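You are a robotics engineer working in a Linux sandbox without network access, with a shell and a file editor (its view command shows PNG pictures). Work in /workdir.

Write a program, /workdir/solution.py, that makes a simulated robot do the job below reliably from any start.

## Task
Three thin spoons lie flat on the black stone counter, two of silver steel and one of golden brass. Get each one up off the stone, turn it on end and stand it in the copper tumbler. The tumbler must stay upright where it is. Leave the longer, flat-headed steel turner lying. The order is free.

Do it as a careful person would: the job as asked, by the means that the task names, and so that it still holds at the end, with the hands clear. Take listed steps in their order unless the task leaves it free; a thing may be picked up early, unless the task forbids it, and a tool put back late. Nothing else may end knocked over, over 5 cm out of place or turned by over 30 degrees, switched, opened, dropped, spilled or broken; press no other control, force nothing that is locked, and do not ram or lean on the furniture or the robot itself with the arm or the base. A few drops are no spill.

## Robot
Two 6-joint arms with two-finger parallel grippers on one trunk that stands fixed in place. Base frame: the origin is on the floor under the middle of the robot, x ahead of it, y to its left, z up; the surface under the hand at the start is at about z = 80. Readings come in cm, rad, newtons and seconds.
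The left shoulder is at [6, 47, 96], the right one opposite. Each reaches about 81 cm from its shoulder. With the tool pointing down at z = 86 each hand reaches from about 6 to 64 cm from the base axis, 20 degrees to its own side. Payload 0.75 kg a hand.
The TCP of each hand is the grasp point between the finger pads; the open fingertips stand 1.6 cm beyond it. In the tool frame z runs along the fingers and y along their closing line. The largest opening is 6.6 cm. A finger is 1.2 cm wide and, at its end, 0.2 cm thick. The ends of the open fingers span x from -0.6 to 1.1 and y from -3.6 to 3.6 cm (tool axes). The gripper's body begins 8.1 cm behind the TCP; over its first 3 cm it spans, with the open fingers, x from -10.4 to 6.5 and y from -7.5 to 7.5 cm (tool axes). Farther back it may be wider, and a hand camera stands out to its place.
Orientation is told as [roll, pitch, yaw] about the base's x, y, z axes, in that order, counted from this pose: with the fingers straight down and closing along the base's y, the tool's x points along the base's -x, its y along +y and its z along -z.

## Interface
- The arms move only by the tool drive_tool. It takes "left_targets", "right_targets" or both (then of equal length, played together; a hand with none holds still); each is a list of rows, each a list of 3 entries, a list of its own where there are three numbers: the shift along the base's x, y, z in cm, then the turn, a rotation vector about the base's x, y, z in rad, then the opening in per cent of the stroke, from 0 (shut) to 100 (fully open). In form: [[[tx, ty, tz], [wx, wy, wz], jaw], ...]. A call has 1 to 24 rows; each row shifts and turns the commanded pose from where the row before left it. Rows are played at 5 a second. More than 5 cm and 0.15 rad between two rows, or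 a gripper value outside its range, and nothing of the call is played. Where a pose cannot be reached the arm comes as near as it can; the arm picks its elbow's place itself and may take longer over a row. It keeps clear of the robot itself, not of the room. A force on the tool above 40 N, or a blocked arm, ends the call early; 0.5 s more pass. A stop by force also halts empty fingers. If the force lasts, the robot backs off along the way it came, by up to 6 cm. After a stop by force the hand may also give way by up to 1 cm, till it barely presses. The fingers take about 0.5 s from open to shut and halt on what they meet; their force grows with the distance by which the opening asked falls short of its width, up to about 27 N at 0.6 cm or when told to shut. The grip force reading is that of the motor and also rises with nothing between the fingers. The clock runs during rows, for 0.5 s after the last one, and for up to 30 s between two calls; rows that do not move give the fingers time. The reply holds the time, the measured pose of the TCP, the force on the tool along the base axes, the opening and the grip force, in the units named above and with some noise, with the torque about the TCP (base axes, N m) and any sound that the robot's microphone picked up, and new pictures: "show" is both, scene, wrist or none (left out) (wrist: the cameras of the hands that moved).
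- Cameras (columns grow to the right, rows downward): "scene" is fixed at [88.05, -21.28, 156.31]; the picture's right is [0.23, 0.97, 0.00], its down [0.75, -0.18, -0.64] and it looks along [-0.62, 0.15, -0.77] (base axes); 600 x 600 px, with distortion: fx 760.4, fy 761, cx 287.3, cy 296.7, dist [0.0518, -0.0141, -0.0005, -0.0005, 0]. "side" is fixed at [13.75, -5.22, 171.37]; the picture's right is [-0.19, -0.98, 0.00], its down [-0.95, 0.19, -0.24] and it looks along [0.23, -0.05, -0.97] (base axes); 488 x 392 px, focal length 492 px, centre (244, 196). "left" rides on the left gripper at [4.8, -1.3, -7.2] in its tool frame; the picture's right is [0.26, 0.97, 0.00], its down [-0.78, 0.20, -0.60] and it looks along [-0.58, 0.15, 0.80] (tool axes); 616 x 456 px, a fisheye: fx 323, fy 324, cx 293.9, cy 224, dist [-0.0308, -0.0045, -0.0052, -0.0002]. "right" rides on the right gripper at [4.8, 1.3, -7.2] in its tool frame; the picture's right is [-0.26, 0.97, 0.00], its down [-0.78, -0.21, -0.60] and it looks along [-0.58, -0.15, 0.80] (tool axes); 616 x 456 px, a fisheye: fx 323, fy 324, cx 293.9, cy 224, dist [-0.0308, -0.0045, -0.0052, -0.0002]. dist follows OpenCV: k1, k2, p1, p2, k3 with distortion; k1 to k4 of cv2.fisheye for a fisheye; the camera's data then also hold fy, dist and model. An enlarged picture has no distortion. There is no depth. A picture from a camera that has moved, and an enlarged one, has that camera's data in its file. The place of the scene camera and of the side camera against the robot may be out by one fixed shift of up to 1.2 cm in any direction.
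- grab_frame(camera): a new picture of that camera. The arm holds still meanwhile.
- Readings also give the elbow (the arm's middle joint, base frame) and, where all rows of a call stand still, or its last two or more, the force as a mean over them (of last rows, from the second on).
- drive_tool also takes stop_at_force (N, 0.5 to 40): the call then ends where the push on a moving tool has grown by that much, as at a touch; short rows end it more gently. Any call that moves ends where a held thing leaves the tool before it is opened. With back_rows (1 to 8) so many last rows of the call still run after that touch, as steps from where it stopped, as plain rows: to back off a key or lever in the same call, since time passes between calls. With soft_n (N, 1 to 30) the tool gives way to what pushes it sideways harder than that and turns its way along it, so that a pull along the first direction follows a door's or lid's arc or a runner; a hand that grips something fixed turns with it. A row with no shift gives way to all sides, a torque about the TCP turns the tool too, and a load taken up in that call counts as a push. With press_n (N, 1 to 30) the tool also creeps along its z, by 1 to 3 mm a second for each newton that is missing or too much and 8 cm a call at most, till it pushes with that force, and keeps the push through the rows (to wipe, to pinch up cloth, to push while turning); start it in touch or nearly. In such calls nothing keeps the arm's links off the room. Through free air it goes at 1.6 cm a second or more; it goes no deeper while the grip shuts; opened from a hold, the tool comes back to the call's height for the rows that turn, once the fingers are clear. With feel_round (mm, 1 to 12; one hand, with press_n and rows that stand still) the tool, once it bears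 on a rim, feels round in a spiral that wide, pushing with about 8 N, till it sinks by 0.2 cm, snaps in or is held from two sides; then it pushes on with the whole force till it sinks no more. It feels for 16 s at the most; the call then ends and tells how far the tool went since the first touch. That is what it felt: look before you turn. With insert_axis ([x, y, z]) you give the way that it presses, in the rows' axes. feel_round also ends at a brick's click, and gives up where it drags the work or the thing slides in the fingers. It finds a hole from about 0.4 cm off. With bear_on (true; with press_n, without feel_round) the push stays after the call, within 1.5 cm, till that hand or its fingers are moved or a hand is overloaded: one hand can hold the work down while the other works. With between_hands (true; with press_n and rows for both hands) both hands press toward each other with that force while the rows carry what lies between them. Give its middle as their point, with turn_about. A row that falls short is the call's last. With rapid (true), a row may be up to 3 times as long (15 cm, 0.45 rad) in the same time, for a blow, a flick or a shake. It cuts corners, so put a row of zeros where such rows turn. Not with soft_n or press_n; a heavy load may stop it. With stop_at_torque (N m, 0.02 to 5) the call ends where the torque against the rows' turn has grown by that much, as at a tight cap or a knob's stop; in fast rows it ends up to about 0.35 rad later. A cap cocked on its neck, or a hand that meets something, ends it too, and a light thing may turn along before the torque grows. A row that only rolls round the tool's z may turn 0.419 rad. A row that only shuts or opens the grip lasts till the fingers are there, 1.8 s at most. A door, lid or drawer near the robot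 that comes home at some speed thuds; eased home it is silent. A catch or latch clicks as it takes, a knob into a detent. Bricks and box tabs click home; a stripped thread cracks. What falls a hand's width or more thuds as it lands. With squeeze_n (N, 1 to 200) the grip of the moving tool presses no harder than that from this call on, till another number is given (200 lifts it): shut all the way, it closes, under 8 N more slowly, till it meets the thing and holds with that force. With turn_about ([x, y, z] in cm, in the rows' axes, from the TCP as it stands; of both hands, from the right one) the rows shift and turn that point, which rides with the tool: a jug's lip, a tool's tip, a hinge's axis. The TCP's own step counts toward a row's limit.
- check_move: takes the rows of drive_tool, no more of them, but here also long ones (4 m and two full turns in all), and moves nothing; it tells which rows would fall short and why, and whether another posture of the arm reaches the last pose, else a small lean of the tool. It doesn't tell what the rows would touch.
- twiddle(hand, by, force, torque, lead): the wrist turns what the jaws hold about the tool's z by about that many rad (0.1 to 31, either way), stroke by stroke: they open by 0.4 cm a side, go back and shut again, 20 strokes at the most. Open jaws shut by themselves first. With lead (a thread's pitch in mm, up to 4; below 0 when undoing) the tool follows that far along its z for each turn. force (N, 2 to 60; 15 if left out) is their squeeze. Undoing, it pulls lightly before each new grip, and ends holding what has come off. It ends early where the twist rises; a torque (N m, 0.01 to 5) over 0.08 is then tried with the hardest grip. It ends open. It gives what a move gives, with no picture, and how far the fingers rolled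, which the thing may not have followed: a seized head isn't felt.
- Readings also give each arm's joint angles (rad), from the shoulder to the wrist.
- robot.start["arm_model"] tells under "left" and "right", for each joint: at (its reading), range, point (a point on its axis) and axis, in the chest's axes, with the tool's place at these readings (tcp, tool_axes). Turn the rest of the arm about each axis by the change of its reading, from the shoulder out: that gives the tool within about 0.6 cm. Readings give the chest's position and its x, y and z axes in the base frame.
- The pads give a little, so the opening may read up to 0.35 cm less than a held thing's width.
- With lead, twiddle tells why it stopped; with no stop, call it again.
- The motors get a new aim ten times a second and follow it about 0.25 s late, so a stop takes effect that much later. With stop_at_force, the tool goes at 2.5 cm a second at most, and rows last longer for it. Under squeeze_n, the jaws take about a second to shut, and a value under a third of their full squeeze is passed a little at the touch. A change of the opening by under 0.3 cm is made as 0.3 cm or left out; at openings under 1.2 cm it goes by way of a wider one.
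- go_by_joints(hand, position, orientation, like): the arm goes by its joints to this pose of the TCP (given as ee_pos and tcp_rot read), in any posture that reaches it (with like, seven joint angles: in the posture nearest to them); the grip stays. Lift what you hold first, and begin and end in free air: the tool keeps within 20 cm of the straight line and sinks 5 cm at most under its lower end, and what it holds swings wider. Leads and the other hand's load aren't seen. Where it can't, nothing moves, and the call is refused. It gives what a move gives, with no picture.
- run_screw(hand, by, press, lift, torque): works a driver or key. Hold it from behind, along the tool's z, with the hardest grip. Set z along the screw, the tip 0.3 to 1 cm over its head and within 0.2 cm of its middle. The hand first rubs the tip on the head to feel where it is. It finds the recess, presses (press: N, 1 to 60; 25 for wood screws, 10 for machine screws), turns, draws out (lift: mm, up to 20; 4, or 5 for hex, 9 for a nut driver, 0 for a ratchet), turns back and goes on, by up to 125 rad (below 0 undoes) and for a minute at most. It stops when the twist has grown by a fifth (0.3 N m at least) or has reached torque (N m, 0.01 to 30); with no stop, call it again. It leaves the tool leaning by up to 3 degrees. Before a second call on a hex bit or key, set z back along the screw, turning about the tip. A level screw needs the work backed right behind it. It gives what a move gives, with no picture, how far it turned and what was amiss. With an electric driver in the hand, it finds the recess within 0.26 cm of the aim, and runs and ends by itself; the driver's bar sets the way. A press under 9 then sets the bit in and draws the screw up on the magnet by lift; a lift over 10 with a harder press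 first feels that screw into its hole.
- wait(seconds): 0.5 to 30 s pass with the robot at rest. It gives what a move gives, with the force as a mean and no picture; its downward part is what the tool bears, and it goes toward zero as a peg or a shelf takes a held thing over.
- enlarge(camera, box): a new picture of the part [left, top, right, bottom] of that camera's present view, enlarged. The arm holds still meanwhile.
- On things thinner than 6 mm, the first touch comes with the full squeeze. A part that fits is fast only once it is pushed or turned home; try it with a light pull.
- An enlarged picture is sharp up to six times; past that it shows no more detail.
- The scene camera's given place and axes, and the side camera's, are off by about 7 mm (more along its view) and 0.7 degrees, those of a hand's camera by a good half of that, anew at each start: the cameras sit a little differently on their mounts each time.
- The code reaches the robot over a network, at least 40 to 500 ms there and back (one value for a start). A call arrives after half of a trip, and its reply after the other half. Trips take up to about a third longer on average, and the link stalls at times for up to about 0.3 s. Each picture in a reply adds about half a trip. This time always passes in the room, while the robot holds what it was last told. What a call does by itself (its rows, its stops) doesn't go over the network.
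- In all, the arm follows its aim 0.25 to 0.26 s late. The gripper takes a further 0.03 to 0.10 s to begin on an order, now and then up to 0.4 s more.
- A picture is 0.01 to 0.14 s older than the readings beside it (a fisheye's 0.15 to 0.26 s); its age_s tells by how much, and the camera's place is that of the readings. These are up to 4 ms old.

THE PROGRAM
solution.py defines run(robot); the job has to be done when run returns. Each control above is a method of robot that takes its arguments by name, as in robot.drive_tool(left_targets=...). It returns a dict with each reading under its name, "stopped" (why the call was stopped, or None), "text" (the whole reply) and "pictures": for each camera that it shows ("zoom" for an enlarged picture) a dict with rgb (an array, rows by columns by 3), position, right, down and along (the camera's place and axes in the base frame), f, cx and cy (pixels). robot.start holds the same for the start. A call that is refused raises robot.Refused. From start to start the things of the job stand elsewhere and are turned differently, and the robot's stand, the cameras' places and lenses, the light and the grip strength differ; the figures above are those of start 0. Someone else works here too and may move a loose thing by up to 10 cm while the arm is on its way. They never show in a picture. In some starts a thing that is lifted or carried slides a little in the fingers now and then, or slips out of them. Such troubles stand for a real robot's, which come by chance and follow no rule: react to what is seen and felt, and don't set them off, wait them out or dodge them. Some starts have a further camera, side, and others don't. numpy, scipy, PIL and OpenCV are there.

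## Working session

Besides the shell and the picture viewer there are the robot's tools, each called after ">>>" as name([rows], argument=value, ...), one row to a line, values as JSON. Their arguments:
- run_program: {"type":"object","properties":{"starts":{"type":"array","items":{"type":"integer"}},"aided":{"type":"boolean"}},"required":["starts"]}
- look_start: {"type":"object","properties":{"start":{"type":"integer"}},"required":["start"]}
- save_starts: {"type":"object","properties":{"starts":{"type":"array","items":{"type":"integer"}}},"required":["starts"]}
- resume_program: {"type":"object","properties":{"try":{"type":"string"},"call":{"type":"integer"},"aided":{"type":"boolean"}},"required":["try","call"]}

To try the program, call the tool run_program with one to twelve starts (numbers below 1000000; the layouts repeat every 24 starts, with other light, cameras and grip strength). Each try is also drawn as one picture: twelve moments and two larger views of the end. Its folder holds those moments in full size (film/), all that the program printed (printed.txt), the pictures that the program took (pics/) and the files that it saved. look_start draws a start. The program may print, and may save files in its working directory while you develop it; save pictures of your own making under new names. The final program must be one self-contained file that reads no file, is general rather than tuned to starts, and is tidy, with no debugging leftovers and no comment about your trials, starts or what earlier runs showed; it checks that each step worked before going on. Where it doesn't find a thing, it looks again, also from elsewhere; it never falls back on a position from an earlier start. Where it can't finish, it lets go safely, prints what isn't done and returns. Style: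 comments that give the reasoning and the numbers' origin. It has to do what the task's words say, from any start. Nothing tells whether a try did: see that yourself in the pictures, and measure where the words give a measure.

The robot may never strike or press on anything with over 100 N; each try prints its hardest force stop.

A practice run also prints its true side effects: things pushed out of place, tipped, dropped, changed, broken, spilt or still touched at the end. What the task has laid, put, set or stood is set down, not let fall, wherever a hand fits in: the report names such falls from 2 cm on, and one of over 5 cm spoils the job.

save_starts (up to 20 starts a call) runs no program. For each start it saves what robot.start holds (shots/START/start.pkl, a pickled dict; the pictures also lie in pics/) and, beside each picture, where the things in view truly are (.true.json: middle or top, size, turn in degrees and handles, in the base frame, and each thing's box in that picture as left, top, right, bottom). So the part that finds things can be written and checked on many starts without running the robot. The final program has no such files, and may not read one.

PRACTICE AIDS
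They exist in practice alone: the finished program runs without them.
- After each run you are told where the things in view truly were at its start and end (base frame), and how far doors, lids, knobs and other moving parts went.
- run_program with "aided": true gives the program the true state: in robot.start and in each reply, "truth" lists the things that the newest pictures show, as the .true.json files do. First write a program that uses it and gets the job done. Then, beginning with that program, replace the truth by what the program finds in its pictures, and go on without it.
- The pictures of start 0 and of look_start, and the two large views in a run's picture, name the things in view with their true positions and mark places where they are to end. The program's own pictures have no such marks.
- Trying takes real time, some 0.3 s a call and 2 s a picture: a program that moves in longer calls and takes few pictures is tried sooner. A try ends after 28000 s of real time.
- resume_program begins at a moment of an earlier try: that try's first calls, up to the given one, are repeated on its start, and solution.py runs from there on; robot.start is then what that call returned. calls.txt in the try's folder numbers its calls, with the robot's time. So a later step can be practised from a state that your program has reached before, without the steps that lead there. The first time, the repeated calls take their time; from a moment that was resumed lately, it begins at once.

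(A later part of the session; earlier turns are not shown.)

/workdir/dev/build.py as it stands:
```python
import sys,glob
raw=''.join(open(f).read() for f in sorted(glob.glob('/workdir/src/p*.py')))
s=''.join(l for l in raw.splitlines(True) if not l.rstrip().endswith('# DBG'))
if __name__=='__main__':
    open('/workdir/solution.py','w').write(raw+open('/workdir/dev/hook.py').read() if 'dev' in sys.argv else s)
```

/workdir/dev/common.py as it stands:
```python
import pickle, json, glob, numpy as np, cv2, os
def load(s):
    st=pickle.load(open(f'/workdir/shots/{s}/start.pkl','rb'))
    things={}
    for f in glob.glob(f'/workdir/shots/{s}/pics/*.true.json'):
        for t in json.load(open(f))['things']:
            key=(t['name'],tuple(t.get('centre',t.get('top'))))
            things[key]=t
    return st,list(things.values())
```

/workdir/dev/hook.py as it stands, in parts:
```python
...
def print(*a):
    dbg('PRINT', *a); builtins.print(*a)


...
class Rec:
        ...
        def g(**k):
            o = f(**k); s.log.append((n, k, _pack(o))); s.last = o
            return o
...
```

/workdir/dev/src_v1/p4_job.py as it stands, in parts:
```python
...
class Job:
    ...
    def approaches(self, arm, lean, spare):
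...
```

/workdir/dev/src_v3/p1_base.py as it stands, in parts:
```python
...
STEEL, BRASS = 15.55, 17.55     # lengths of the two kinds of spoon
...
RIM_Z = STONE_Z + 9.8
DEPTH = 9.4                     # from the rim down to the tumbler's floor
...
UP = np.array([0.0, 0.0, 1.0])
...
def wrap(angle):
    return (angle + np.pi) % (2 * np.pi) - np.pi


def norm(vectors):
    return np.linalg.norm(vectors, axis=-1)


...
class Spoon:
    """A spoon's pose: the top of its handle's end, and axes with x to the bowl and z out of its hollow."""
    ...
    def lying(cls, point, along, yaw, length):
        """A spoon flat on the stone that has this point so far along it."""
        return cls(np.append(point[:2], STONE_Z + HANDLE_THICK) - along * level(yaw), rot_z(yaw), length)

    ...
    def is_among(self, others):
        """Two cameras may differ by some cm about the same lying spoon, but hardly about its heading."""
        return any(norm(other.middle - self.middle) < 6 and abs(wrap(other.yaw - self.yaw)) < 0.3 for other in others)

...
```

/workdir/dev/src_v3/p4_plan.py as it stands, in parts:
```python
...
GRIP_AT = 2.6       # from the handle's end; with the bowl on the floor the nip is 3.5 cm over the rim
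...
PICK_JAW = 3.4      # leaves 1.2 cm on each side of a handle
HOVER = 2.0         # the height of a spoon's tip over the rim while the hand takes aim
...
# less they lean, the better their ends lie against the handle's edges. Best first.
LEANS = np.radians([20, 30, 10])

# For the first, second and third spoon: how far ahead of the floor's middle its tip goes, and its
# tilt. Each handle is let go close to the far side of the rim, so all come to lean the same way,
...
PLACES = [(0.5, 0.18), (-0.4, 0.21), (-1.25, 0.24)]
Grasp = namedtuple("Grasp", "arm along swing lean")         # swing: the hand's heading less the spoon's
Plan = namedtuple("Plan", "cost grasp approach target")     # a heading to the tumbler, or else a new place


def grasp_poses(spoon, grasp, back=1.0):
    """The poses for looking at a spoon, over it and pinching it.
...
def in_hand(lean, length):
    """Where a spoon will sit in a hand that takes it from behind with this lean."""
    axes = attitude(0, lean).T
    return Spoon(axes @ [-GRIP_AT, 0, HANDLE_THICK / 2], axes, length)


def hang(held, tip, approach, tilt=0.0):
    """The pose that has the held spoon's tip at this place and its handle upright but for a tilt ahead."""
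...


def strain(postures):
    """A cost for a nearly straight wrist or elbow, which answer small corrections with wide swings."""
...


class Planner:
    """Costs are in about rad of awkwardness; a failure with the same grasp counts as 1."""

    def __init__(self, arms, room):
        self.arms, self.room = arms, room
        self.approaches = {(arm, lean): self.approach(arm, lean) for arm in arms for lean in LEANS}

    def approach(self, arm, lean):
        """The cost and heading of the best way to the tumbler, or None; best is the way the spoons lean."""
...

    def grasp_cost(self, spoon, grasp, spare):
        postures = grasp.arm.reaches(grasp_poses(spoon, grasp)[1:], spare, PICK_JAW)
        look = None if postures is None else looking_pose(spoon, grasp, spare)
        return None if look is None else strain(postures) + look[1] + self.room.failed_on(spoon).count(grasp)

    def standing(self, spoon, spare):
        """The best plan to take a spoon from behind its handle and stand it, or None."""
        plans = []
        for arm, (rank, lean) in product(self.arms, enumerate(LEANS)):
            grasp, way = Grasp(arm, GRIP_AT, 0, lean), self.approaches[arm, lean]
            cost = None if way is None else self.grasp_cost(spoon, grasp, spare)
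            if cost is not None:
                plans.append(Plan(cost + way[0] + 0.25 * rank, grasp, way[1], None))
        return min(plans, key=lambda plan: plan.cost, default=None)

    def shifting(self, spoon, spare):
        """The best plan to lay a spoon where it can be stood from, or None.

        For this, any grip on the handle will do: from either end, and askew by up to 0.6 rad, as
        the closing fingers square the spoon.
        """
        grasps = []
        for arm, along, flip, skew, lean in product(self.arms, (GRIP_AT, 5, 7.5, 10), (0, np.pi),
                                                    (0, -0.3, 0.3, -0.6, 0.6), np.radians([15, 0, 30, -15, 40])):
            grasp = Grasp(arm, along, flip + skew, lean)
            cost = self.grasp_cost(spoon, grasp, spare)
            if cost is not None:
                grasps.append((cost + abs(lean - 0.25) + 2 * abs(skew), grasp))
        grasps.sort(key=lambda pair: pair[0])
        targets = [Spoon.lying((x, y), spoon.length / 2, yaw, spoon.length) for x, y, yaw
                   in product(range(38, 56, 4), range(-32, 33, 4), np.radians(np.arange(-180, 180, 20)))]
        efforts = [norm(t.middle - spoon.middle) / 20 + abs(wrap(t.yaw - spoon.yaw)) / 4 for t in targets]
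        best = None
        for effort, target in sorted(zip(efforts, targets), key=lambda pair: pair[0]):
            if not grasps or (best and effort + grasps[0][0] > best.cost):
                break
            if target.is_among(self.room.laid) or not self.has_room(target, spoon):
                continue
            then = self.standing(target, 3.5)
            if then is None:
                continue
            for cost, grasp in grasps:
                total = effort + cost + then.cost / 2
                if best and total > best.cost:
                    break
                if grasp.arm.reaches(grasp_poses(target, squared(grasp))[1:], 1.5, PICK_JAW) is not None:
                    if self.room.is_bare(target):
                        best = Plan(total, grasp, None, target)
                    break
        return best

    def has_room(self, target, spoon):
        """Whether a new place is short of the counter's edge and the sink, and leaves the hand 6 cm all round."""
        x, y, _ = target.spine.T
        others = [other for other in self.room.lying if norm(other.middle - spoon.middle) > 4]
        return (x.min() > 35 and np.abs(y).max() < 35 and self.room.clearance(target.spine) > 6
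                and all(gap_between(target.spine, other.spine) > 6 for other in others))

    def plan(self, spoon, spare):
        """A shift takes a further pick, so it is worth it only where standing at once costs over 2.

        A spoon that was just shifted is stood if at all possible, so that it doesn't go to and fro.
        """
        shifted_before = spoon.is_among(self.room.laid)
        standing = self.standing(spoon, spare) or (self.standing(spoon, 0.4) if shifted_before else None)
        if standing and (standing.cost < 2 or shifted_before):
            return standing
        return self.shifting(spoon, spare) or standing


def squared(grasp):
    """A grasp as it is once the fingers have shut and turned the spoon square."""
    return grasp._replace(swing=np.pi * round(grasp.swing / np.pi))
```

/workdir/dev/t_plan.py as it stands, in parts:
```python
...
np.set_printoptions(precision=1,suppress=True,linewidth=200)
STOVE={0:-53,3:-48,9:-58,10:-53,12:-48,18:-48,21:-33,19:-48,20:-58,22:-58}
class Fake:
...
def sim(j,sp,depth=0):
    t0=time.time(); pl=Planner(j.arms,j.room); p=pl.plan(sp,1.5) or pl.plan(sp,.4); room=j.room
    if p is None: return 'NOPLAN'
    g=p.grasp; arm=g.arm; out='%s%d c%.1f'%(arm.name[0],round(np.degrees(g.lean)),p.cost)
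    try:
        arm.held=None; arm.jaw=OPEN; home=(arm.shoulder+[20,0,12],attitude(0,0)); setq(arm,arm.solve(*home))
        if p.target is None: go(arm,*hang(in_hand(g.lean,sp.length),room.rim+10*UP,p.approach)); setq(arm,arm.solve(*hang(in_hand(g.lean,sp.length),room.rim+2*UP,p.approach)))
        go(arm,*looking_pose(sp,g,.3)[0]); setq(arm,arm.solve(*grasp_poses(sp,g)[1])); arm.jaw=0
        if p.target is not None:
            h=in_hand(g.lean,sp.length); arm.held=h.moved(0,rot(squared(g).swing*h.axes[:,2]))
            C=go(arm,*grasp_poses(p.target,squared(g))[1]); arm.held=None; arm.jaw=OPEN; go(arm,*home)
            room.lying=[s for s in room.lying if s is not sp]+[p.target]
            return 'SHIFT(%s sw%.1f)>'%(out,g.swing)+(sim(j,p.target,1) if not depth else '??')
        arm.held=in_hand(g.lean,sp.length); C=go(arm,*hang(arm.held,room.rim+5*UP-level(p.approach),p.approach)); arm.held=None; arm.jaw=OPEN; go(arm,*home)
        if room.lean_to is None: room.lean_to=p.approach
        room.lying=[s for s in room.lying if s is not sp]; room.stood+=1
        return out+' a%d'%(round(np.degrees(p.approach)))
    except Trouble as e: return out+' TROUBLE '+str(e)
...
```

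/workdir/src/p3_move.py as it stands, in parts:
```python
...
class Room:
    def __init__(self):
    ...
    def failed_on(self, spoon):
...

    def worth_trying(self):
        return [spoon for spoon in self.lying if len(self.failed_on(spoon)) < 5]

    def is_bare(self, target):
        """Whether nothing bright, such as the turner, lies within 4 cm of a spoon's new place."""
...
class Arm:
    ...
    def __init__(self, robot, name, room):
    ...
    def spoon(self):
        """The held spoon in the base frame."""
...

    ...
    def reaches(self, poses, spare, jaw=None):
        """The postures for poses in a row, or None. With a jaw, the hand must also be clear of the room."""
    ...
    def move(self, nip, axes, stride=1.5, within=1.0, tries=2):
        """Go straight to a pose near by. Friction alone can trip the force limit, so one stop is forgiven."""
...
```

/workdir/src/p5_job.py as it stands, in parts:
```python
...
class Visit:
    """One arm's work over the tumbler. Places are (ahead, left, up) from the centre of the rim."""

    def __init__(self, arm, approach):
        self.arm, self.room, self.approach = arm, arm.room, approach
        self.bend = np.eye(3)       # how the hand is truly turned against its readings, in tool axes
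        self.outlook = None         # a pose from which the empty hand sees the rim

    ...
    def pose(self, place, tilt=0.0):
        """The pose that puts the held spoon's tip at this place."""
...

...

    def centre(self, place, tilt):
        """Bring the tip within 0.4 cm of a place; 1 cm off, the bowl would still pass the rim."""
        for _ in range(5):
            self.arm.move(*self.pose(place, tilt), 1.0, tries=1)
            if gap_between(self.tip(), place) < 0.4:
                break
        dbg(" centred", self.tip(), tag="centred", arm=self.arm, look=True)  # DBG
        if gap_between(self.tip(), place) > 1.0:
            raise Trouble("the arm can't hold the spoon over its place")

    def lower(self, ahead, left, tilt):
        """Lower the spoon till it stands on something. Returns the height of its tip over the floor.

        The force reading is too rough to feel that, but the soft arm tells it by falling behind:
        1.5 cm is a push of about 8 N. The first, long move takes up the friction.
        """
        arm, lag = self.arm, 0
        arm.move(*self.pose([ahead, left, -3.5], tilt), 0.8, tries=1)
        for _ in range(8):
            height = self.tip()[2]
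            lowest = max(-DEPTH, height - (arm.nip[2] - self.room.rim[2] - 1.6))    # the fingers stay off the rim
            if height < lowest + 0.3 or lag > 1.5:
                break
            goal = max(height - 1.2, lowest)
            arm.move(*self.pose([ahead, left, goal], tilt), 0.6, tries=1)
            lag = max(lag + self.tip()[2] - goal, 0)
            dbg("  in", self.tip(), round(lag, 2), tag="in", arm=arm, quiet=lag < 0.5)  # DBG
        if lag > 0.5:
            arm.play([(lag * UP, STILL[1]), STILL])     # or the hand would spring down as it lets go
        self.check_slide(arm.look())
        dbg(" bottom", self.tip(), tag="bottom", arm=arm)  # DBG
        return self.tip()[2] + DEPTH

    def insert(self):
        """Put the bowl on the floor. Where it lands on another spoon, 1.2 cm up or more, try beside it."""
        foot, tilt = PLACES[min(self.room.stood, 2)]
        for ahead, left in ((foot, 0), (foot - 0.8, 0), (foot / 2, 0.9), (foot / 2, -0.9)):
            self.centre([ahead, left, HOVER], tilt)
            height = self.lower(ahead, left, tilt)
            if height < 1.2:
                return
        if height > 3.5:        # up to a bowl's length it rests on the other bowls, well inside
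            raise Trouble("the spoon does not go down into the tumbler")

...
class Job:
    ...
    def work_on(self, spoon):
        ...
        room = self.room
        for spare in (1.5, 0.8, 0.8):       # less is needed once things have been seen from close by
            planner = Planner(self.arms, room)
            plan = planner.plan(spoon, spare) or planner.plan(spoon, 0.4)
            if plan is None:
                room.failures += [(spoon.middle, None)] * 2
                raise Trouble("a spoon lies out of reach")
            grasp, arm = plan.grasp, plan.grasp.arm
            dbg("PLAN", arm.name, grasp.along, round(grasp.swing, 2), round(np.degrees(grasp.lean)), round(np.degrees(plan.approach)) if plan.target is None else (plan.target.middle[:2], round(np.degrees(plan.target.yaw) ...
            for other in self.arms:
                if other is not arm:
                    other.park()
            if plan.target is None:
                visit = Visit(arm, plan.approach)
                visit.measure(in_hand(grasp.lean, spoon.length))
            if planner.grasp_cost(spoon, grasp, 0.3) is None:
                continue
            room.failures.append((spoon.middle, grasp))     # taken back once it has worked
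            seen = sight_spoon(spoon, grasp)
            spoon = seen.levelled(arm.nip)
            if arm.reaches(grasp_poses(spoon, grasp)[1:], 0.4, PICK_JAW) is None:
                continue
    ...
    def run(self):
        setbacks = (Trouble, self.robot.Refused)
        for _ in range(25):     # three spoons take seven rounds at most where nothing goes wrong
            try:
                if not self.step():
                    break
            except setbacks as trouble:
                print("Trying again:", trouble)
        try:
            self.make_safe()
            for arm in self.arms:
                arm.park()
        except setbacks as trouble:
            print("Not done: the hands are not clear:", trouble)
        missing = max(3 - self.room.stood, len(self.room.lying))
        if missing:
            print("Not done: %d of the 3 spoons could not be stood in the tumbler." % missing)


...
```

```bash
cd /workdir && python3 - <<'EOF'
def sub(f,a,b):
    s=open(f).read(); assert s.count(a)==1,(f,a,s.count(a)); open(f,'w').write(s.replace(a,b))
P3,P4,P5=['src/'+n for n in('p3_move.py','p4_plan.py','p5_job.py')]
sub(P4,'''Plan = namedtuple("Plan", "cost grasp approach target")     # a heading to the tumbler, or else a new place
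''','''Way = namedtuple("Way", "cost approach tilt")               # approach: the heading to the tumbler
Plan = namedtuple("Plan", "cost grasp way target")          # a way to the tumbler, or else a new place
''')
s=open(P4).read(); a=s.index('        self.approaches = {'); b=s.index('    def grasp_cost(')
s=s[:a]+'''        self.ways = {(arm, lean): self.way(arm, lean) for arm in arms for lean in LEANS}

    def way(self, arm, lean):
        """The best way to the tumbler, or None: as the spoons lean, with less tilt only where the reach ends."""
        room, ways = self.room, []
        for approach, less in product(np.radians(np.arange(-150, 151, 10)), (0, 0.06, 0.12)):
            tilt = PLACES[min(room.stood, 2)][1] - less
            stages = ((BRASS, HOVER + 8, 0), (STEEL, HOVER, 0), (BRASS, HOVER, tilt), (STEEL, -DEPTH, tilt))
            poses = [hang(in_hand(lean, length), room.rim + height * UP, approach, t) for length, height, t in stages]
            postures = arm.reaches(poses, 2.5 if room.rim_is_rough else 1.8)
            if postures is not None:
                cost = abs(wrap(approach - (room.lean_to or 0))) + 10 * less + strain(postures)
                ways.append(Way(cost, approach, tilt))
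        return min(ways, default=None)

'''+s[b:]
open(P4,'w').write(s)
sub(P4,'self.approaches[arm, lean]','self.ways[arm, lean]')
sub(P4,'Plan(cost + way[0] + 0.25 * rank, grasp, way[1], None)','Plan(cost + way.cost + 0.25 * rank, grasp, way, None)')
sub(P5,'''    def __init__(self, arm, approach):
        self.arm, self.room, self.approach = arm, arm.room, approach
''','''    def __init__(self, arm, way):
        self.arm, self.room, self.approach, self.tilt = arm, arm.room, way.approach, way.tilt
''')
sub(P5,'''        foot, tilt = PLACES[min(self.room.stood, 2)]
''','''        foot = PLACES[min(self.room.stood, 2)][0]
''')
sub(P5,'''            self.centre([ahead, left, HOVER], tilt)
            height = self.lower(ahead, left, tilt)
''','''            self.centre([ahead, left, HOVER])
            height = self.lower(ahead, left)
''')
sub(P5,'def centre(self, place, tilt):','def centre(self, place):')
sub(P5,'self.arm.move(*self.pose(place, tilt), 1.0, tries=1)','self.arm.move(*self.pose(place, self.tilt), 1.0, tries=1)')
sub(P5,'def lower(self, ahead, left, tilt):','def lower(self, ahead, left):')
sub(P5,'[ahead, left, -3.5], tilt)','[ahead, left, -3.5], self.tilt)')
sub(P5,'[ahead, left, goal], tilt)','[ahead, left, goal], self.tilt)')
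sub(P5,'round(np.degrees(plan.approach)) if','(round(np.degrees(plan.way.approach)), round(plan.way.tilt, 2)) if')
sub(P5,'Visit(arm, plan.approach)','Visit(arm, plan.way)')
sub(P3,'len(self.failed_on(spoon)) < 5]','len(self.failed_on(spoon)) < 7]')
sub(P5,'for _ in range(25):','for _ in range(30):')
EOF
sed -i 's/p\.approach/p.way.approach/g; s/16:-59,//; s/STOVE={0:-53,/STOVE={16:-59,0:-53,/; s/return out+. a%d.%(round(np.degrees(p.way.approach)))/return out+" a%d t%.2f"%(round(np.degrees(p.way.approach)),p.way.tilt)/' dev/t_plan.py
(OMP_NUM_THREADS=1 python3 dev/t_plan.py 0 24 r > /tmp/tp 2>&1 &) ; cat > /tmp/q.py <<'EOF'
import sys; sys.path.insert(0,'/workdir/dev')
from t_plan import *
for k,rim,stove,mid,yaw,L in ((10,(45.4,1.4),-48,(51,-2.9),-134,BRASS),(10,(45.4,1.4),-48,(53.8,-.9),-134,BRASS),(10,(45.4,1.4),-48,(57.9,.4),-134,BRASS),(21,(29,-7.5),-28,(67.5,8.9),-143,STEEL),(21,(29,-7.5),-28,(71,13.6),-143,STEEL),(22,(39.5,2.3),-53,(70.8,24.7),69,STEEL)):
    st,T=load(k); j=Job(Fake(st)); R=j.room; R.rim=np.array([*rim,RIM_Z]); R.rim_is_rough=False; R.stove_side=stove
    sp=Spoon.lying(np.array(mid),L/2,np.radians(yaw),L); R.lying=[sp]; pl=Planner(j.arms,R)
    G=[Grasp(arm,al,f+s,le) for arm,al,f,s,le in product(j.arms,(1.2,GRIP_AT,5,7.5,10,L-5),(0,np.pi),(0,-.3,.3,-.6,.6,-.9,.9),np.radians([15,0,30,-15,40,50]))]
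    print(k,mid,[(g.arm.name[0],round(g.along,1),round(g.swing,1),round(np.degrees(g.lean))) for g in G if pl.grasp_cost(sp,g,.4) is not None][:12])
EOF
OMP_NUM_THREADS=1 python3 /tmp/q.py; for i in $(seq 100); do pgrep -f t_plan.py >/dev/null || break; sleep 2; done; cat /tmp/tp
```

```text
10 (51, -2.9) [('l', 1.2, 0.9, 50), ('r', 10, 4.0, 30), ('r', 10, 4.0, 40), ('r', 10, 4.0, 50), ('r', 12.6, 3.7, 30), ('r', 12.6, 3.7, 40), ('r', 12.6, 3.7, 50), ('r', 12.6, 4.0, 15), ('r', 12.6, 4.0, 30), ('r', 12.6, 4.0, 40), ('r', 12.6, 4.0, 50)]
10 (53.8, -0.9) [('l', 1.2, 0.9, 40), ('l', 1.2, 0.9, 50), ('l', 2.6, 0.9, 40), ('l', 2.6, 0.9, 50), ('r', 10, 4.0, 40), ('r', 10, 4.0, 50), ('r', 12.6, 4.0, 30), ('r', 12.6, 4.0, 40), ('r', 12.6, 4.0, 50)]
10 (57.9, 0.4) [('l', 7.5, 0.9, 50), ('r', 10, 3.7, 50), ('r', 12.6, 3.7, 40), ('r', 12.6, 3.7, 50), ('r', 12.6, 4.0, 50)]
21 (67.5, 8.9) [('l', 2.6, 2.2, 50), ('l', 5, 2.2, 50), ('l', 7.5, 2.2, 50), ('l', 10, 2.2, 40), ('l', 10, 2.2, 50), ('l', 10.6, 2.2, 40), ('l', 10.6, 2.2, 50)]
21 (71, 13.6) [('l', 5, 2.2, 50), ('l', 7.5, 2.2, 50), ('l', 10, 2.2, 40), ('l', 10, 2.2, 50), ('l', 10.6, 2.5, 50), ('l', 10.6, 2.2, 40), ('l', 10.6, 2.2, 50)]
22 (70.8, 24.7) [('l', 1.2, -0.9, 40), ('l', 1.2, -0.9, 50), ('l', 1.2, 4.0, 40), ('l', 1.2, 4.0, 50), ('l', 2.6, -0.9, 40), ('l', 2.6, -0.9, 50), ('l', 2.6, 4.0, 40), ('l', 2.6, 4.0, 50), ('l', 5, -0.9, 40), ('l', 5, -0.9, 50), ('l', 5, 4.0, 40), ('l', 5, 4.0, 50)]
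0 r10 c0.9 a0 t0.18 | r20 c0.0 a0 t0.21 | SHIFT(l15 c1.2 sw3.1)>r20 c0.0 a0 t0.24
1 SHIFT(l15 c0.8 sw3.1)>r20 c0.1 a0 t0.18 | l20 c0.0 a0 t0.21 | r10 c0.5 a0 t0.24
2 r30 c0.5 a10 t0.18 | l20 c0.8 a-20 t0.21 | l10 c0.9 a-10 t0.24
3 l20 c0.0 a0 t0.18 | SHIFT(l15 c0.4 sw3.1)>l20 c0.0 a0 t0.21 | SHIFT(r15 c0.6 sw3.1)>r10 c0.8 a10 t0.24
4 r20 c0.0 a0 t0.18 | l20 c0.0 a0 t0.21 | l10 c0.9 a0 t0.24
5 r20 c0.0 a0 t0.18 | SHIFT(l15 c0.3 sw3.1)>l20 c0.0 a0 t0.21 | l10 c0.9 a0 t0.24
6 r20 c0.6 a0 t0.18 | SHIFT(l15 c0.3 sw3.1)>l20 c0.0 a0 t0.21 | l10 c0.5 a0 t0.24
7 r10 c0.5 a0 t0.18 | l20 c0.4 a-20 t0.21 | l20 c0.5 a-30 t0.24
8 SHIFT(r15 c0.5 sw3.1)>l20 c0.0 a0 t0.18 | l20 c0.0 a0 t0.21 | l20 c0.0 a0 t0.24
9 r20 c0.2 a0 t0.18 | SHIFT(l15 c0.6 sw3.1)>r20 c0.0 a0 t0.21 | SHIFT(l15 c1.2 sw0.0)>SHIFT(l15 c1.1 sw0.0)>??
10 SHIFT(r30 c1.6 sw3.1)>r20 c0.1 a0 t0.18 | l20 c0.0 a0 t0.21 | l20 c0.0 a0 t0.24
11 l20 c0.5 a0 t0.18 | l20 c0.0 a0 t0.21 | r10 c0.7 a10 t0.24
12 l20 c0.0 a0 t0.18 | SHIFT(r15 c0.5 sw3.1)>r20 c0.1 a0 t0.21 | SHIFT(l30 c1.1 sw3.1)>l20 c0.0 a0 t0.24
13 SHIFT(l15 c0.5 sw3.1)>l20 c0.0 a0 t0.18 | r20 c0.0 a0 t0.21 | l20 c0.0 a0 t0.24
14 l20 c0.6 a0 t0.18 | SHIFT(l15 c1.0 sw3.1)>l20 c0.0 a0 t0.21 | SHIFT(r0 c1.0 sw3.1)>r20 c0.0 a0 t0.24
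15 l20 c0.0 a0 t0.18 | SHIFT(r15 c0.8 sw3.1)>l20 c0.0 a0 t0.21 | l10 c0.6 a0 t0.24
16 SHIFT(l15 c1.0 sw3.1)>l10 c0.7 a-10 t0.18 | SHIFT(l15 c0.6 sw3.1)>l10 c0.6 a-10 t0.21 | SHIFT(r15 c1.4 sw0.0)>SHIFT(r15 c1.3 sw0.0)>??
17 SHIFT(l15 c0.3 sw0.0)>l20 c0.2 a-10 t0.18 | r20 c0.4 a-10 t0.21 | SHIFT(l0 c1.0 sw0.0)>l20 c0.1 a-10 t0.24
18 r20 c0.0 a0 t0.18 | SHIFT(l15 c1.0 sw0.0)>r20 c0.0 a0 t0.21 | r20 c0.0 a0 t0.24
19 l20 c0.0 a0 t0.18 | SHIFT(r15 c1.0 sw0.0)>l20 c0.0 a0 t0.21 | l20 c0.2 a0 t0.24
20 SHIFT(l15 c0.7 sw3.1)>l20 c0.1 a0 t0.18 | l20 c0.4 a0 t0.21 | r20 c0.0 a0 t0.24
21 SHIFT(r40 c2.9 sw3.1)>l20 c0.2 a-10 t0.18 | SHIFT(l30 c1.6 sw2.8)>l20 c0.0 a-10 t0.21 | l20 c0.8 a-10 t0.24
22 SHIFT(l30 c1.4 sw3.4)>l20 c0.0 a0 t0.18 | r10 c0.9 a0 t0.21 | l20 c0.5 a0 t0.24
23 r20 c0.5 a20 t0.18 | l10 c0.9 a20 t0.21 | l20 c0.0 a20 t0.24
```

```bash
cd /workdir && python3 - <<'EOF'
P4='src/p4_plan.py'
s=open(P4).read(); a=s.index('    def shifting('); b=s.index('    def has_room(')
s=s[:a]+'''    def shifting(self, spoon, spare):
        """The best plan to lay a spoon where it can be stood from, or None; its cost includes the standing.

        For this, any grip on the handle will do: from either end, and askew, as the closing fingers
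        square the spoon. Leaning by more than 40 degrees would bring the camera down on the stone.
        """
        grasps = []
        for arm, along, flip, skew, lean in product(self.arms, (GRIP_AT, 5, 7.5, 10), (0, np.pi), SKEWS,
                                                    np.radians([15, 0, 30, -15, 40])):
            grasp = Grasp(arm, along, flip + skew, lean)
            cost = self.grasp_cost(spoon, grasp, spare)
            if cost is not None:
                grasps.append((1 + cost + abs(lean - 0.25) + 2 * abs(skew), grasp))     # 1 for the further pick
        if not grasps or not any(self.ways.values()):
            return None
        grasps.sort(key=lambda pair: pair[0])
        least = grasps[0][0] + min(filter(None, self.ways.values())).cost
        targets = [Spoon.lying((x, y), spoon.length / 2, yaw, spoon.length) for x, y, yaw
                   in product(range(38, 56, 4), range(-32, 33, 4), np.radians(np.arange(-180, 180, 20)))]
        efforts = [norm(t.middle - spoon.middle) / 20 + abs(wrap(t.yaw - spoon.yaw)) / 4 for t in targets]
        best = None
        for effort, target in sorted(zip(efforts, targets), key=lambda pair: pair[0]):
            if best and effort + least > best.cost:
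                break
            if target.is_among(self.room.laid) or not self.has_room(target, spoon):
                continue
            then = self.standing(target, 3.5)
            if then is None:
                continue
            for cost, grasp in grasps:
                total = effort + cost + then.cost
                if best and total > best.cost:
                    break
                if grasp.arm.reaches(grasp_poses(target, squared(grasp))[1:], 1.5, PICK_JAW) is not None:
                    if self.room.is_bare(target):
                        best = Plan(total, grasp, None, target)
                    break
        return best

'''+s[b:]
a=s.index('    def plan('); b=s.index('def squared(')
s=s[:a]+'''    def plan(self, spoon, spare):
        """Stand a spoon at once unless that is awkward and a shift does better."""
        standing = self.standing(spoon, spare)
        if spoon.is_among(self.room.laid):      # it must not go to and fro
            return standing or self.standing(spoon, 0.4) or self.shifting(spoon, spare)
        if standing and standing.cost < 2:
            return standing
        return cheapest([standing, self.shifting(spoon, spare)])


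'''+s[b:]
s=s.replace('''        return min(plans, key=lambda plan: plan.cost, default=None)
''','''        return cheapest(plans)
''').replace('return min(ways, default=None)','return cheapest(ways)').replace('min(filter(None, self.ways.values())).cost','cheapest(self.ways.values()).cost')
s=s.replace('''class Planner:''','''def cheapest(choices):
    return min(filter(None, choices), key=lambda choice: choice.cost, default=None)


class Planner:''')
s=s.replace('''LEANS = np.radians([20, 30, 10])
''','''LEANS = np.radians([20, 30, 10])
SKEWS = (0, -0.3, 0.3, -0.6, 0.6, -0.9, 0.9)    # at more, a fingertip has under 0.5 cm beside the handle
''')
open(P4,'w').write(s)
EOF
sed -i "s/room.lying=\[s for s in room.lying if s is not sp\]+\[p.target\]/room.lying=[s for s in room.lying if s is not sp]+[p.target]; room.laid.append(p.target)/; s/room.stood+=1/room.stood+=1; room.laid=[]/" dev/t_plan.py
(OMP_NUM_THREADS=1 python3 dev/t_fuzz.py 1 400 > /tmp/fz1 2>&1 &); time OMP_NUM_THREADS=1 python3 dev/t_plan.py 0 24 r; OMP_NUM_THREADS=1 python3 dev/t_fuzz.py 2 330 > /tmp/fz2 2>&1;  for i in $(seq 40); do pgrep -f t_fuzz.py >/dev/null || break; sleep 2; done; cat /tmp/fz1 /tmp/fz2
```

```text
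0 r10 c0.9 a0 t0.18 | r20 c0.0 a0 t0.21 | SHIFT(l15 c2.2 sw3.1)>r20 c0.0 a0 t0.24
1 SHIFT(l15 c2.0 sw3.1)>l20 c0.0 a0 t0.18 | l20 c0.0 a0 t0.21 | r10 c0.5 a0 t0.24
2 r30 c0.5 a10 t0.18 | l20 c0.8 a-20 t0.21 | l10 c0.9 a-10 t0.24
3 l20 c0.0 a0 t0.18 | SHIFT(l15 c1.4 sw3.1)>l20 c0.0 a0 t0.21 | SHIFT(r15 c2.0 sw3.1)>r10 c0.8 a10 t0.24
4 r20 c0.0 a0 t0.18 | l20 c0.0 a0 t0.21 | l10 c0.9 a0 t0.24
5 r20 c0.0 a0 t0.18 | SHIFT(l15 c1.3 sw3.1)>l20 c0.0 a0 t0.21 | l10 c0.9 a0 t0.24
6 r20 c0.6 a0 t0.18 | SHIFT(l15 c1.3 sw3.1)>l20 c0.0 a0 t0.21 | l10 c0.5 a0 t0.24
7 r10 c0.5 a0 t0.18 | l20 c0.4 a-20 t0.21 | l20 c0.5 a-30 t0.24
8 SHIFT(r15 c1.5 sw3.1)>l20 c0.0 a0 t0.18 | l20 c0.0 a0 t0.21 | l20 c0.0 a0 t0.24
9 r20 c0.2 a0 t0.18 | SHIFT(l15 c1.6 sw3.1)>r20 c0.0 a0 t0.21 | l10 c2.1 a-40 t0.18
10 SHIFT(r30 c2.6 sw3.1)>r20 c0.1 a0 t0.18 | l20 c0.0 a0 t0.21 | l20 c0.0 a0 t0.24
11 l20 c0.5 a0 t0.18 | l20 c0.0 a0 t0.21 | r10 c0.7 a10 t0.24
12 l20 c0.0 a0 t0.18 | SHIFT(r15 c1.5 sw3.1)>r20 c0.1 a0 t0.21 | SHIFT(l30 c2.1 sw3.1)>l20 c0.0 a0 t0.24
13 SHIFT(l15 c1.5 sw3.1)>l20 c0.0 a0 t0.18 | r20 c0.0 a0 t0.21 | l20 c0.0 a0 t0.24
14 l20 c0.6 a0 t0.18 | SHIFT(l15 c2.0 sw3.1)>l20 c0.0 a0 t0.21 | SHIFT(r0 c2.0 sw3.1)>r20 c0.0 a0 t0.24
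15 l20 c0.0 a0 t0.18 | SHIFT(r15 c1.8 sw3.1)>l20 c0.0 a0 t0.21 | l10 c0.6 a0 t0.24
16 SHIFT(l15 c2.4 sw3.1)>l10 c0.7 a-10 t0.18 | SHIFT(l15 c1.9 sw3.1)>l10 c0.6 a-10 t0.21 | r10 c2.5 a20 t0.12
17 SHIFT(l15 c1.4 sw0.0)>l20 c0.2 a-10 t0.18 | r20 c0.4 a-10 t0.21 | SHIFT(l0 c2.1 sw0.0)>l20 c0.1 a-10 t0.24
18 r20 c0.0 a0 t0.18 | SHIFT(l15 c2.0 sw0.0)>r20 c0.0 a0 t0.21 | r20 c0.0 a0 t0.24
19 l20 c0.0 a0 t0.18 | SHIFT(r15 c2.0 sw0.0)>l20 c0.0 a0 t0.21 | l20 c0.2 a0 t0.24
20 SHIFT(l15 c1.7 sw3.1)>l20 c0.1 a0 t0.18 | l20 c0.4 a0 t0.21 | r20 c0.0 a0 t0.24
21 SHIFT(r40 c4.0 sw3.1)>l20 c0.2 a-10 t0.18 | SHIFT(l30 c2.6 sw2.8)>l20 c0.0 a-10 t0.21 | l20 c0.8 a-10 t0.24
22 SHIFT(l30 c2.4 sw3.4)>l20 c0.0 a0 t0.18 | r10 c0.9 a0 t0.21 | l20 c0.5 a0 t0.24
23 r20 c0.5 a20 t0.18 | l10 c0.9 a20 t0.21 | l20 c0.0 a20 t0.24
0 of 352
0 of 299
real	0m30.784s
user	0m23.046s
sys	0m0.073s
```

```bash
cd /workdir && python3 dev/build.py dev && echo 'SKEWS = (-0.9, 0.9)' >> solution.py
```

```text
(no output)
```

>>> run_program(starts=[3,12,16], aided=true)

```text
start 3: the program ran to its end; ended at 608 s after 334 calls; force stops 0; side effects: none; picture: runs/013_start3/film.png
truly, at the start (base frame, cm): steel spoon middle [39.4, 25.1, 80.2], turned -95.0 degrees; tumbler top [46.4, 5.1, 80.4], turned 11.0 degrees; brass spoon middle [47.5, -12.5, 80.2], turned 175.0 degrees; steel spoon middle [56.7, 22.3, 80.2], turned -169.0 degrees; copper tumbler middle [46.5, 5.1, 84.9], turned 11.0 degrees; steel turner middle [65.0, 2.1, 80.1], turned -90.0 degrees
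truly, at the end (base frame, cm): steel spoon middle [48.6, 4.3, 87.7], turned 151.0 degrees; tumbler top [46.4, 5.1, 80.4], turned 12.0 degrees; brass spoon middle [48.2, 5.3, 88.1], turned -174.0 degrees; steel spoon middle [48.1, 4.0, 87.7], turned 149.0 degrees
Trying again: the fingers did not catch the handle
Trying again: the fingers did not catch the handle
Trying again: the fingers did not catch the handle
Trying again: the fingers did not catch the handle
Trying again: the fingers did not catch the handle
Trying again: there is no spoon where one was seen
Trying again: the fingers did not catch the handle
Trying again: the fingers did not catch the handle

start 12: the program ran to its end; ended at 375 s after 215 calls; force stops 0; side effects: none; picture: runs/013_start12/film.png
truly, at the start (base frame, cm): steel spoon middle [54.6, 14.1, 80.2], turned -95.0 degrees; tumbler top [35.9, 4.0, 80.4], turned -117.0 degrees; brass spoon middle [49.8, -27.7, 80.2], turned 108.0 degrees; steel spoon middle [65.0, 19.6, 80.2], turned 118.0 degrees; copper tumbler middle [35.9, 3.9, 84.9], turned -117.0 degrees; steel turner middle [70.0, -12.1, 80.1], turned -90.0 degrees; sink side top drawer middle [51.6, 0.5, 61.4], slid to 0.0 (shut 0.0, open 36.8)
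truly, at the end (base frame, cm): steel spoon middle [38.3, 4.5, 87.8], turned 167.0 degrees; tumbler top [35.9, 4.2, 80.4], turned -116.0 degrees; brass spoon middle [38.0, 5.6, 88.8], turned -163.0 degrees; steel spoon middle [37.2, 3.9, 87.7], turned 179.0 degrees
truly, parts that move: sink side top drawer slides from 0 (shut) to 368 (open) mm: 0 at the start, 0 to 0 on the way, 0 at the end; sink side middle drawer slides from 0 (shut) to 368 (open) mm: 0 at the start, 0 to 0 on the way, 0 at the end; stove side top drawer slides from 0 (shut) to 368 (open) mm: 0 at the start, 0 to 0 on the way, 0 at the end
Trying again: the fingers did not catch the handle
Trying again: the spoon slipped out of the fingers

start 16: the program ran to its end; ended at 754 s after 403 calls; force stops 0; side effects: none; picture: runs/013_start16/film.png
truly, at the start (base frame, cm): steel spoon middle [53.0, 28.6, 80.2], turned 158.0 degrees; tumbler top [56.9, 2.4, 80.4], turned -59.0 degrees; brass spoon middle [47.3, -24.6, 80.2], turned -34.0 degrees; steel spoon middle [57.2, 17.5, 80.2], turned -176.0 degrees; copper tumbler middle [57.0, 2.3, 84.9], turned -59.0 degrees; steel turner middle [70.0, -10.2, 80.1], turned -90.0 degrees
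truly, at the end (base frame, cm): steel spoon middle [58.8, 2.4, 87.6], turned 165.0 degrees; tumbler top [56.9, 2.4, 80.4], turned -59.0 degrees; brass spoon middle [57.6, 0.5, 88.4], turned 74.0 degrees; steel spoon middle [58.3, 2.3, 87.5], turned 173.0 degrees
truly, parts that move: purifier switch turns from 0 (shut) to 30 (open) degrees: 0 at the start, 0 to 0 on the way, 0 at the end
Trying again: the fingers did not catch the handle
Trying again: the fingers did not catch the handle
Trying again: the fingers did not catch the handle
Trying again: the fingers did not catch the handle
Trying again: the fingers did not catch the handle
Trying again: there is no spoon where one was seen
Trying again: the fingers did not catch the handle
Trying again: the fingers did not catch the handle
Trying again: there is no spoon where one was seen
Trying again: there is no spoon where one was seen
Trying again: there is no spoon where one was seen
Trying again: there is no spoon where one was seen
Trying again: the fingers did not catch the handle
```

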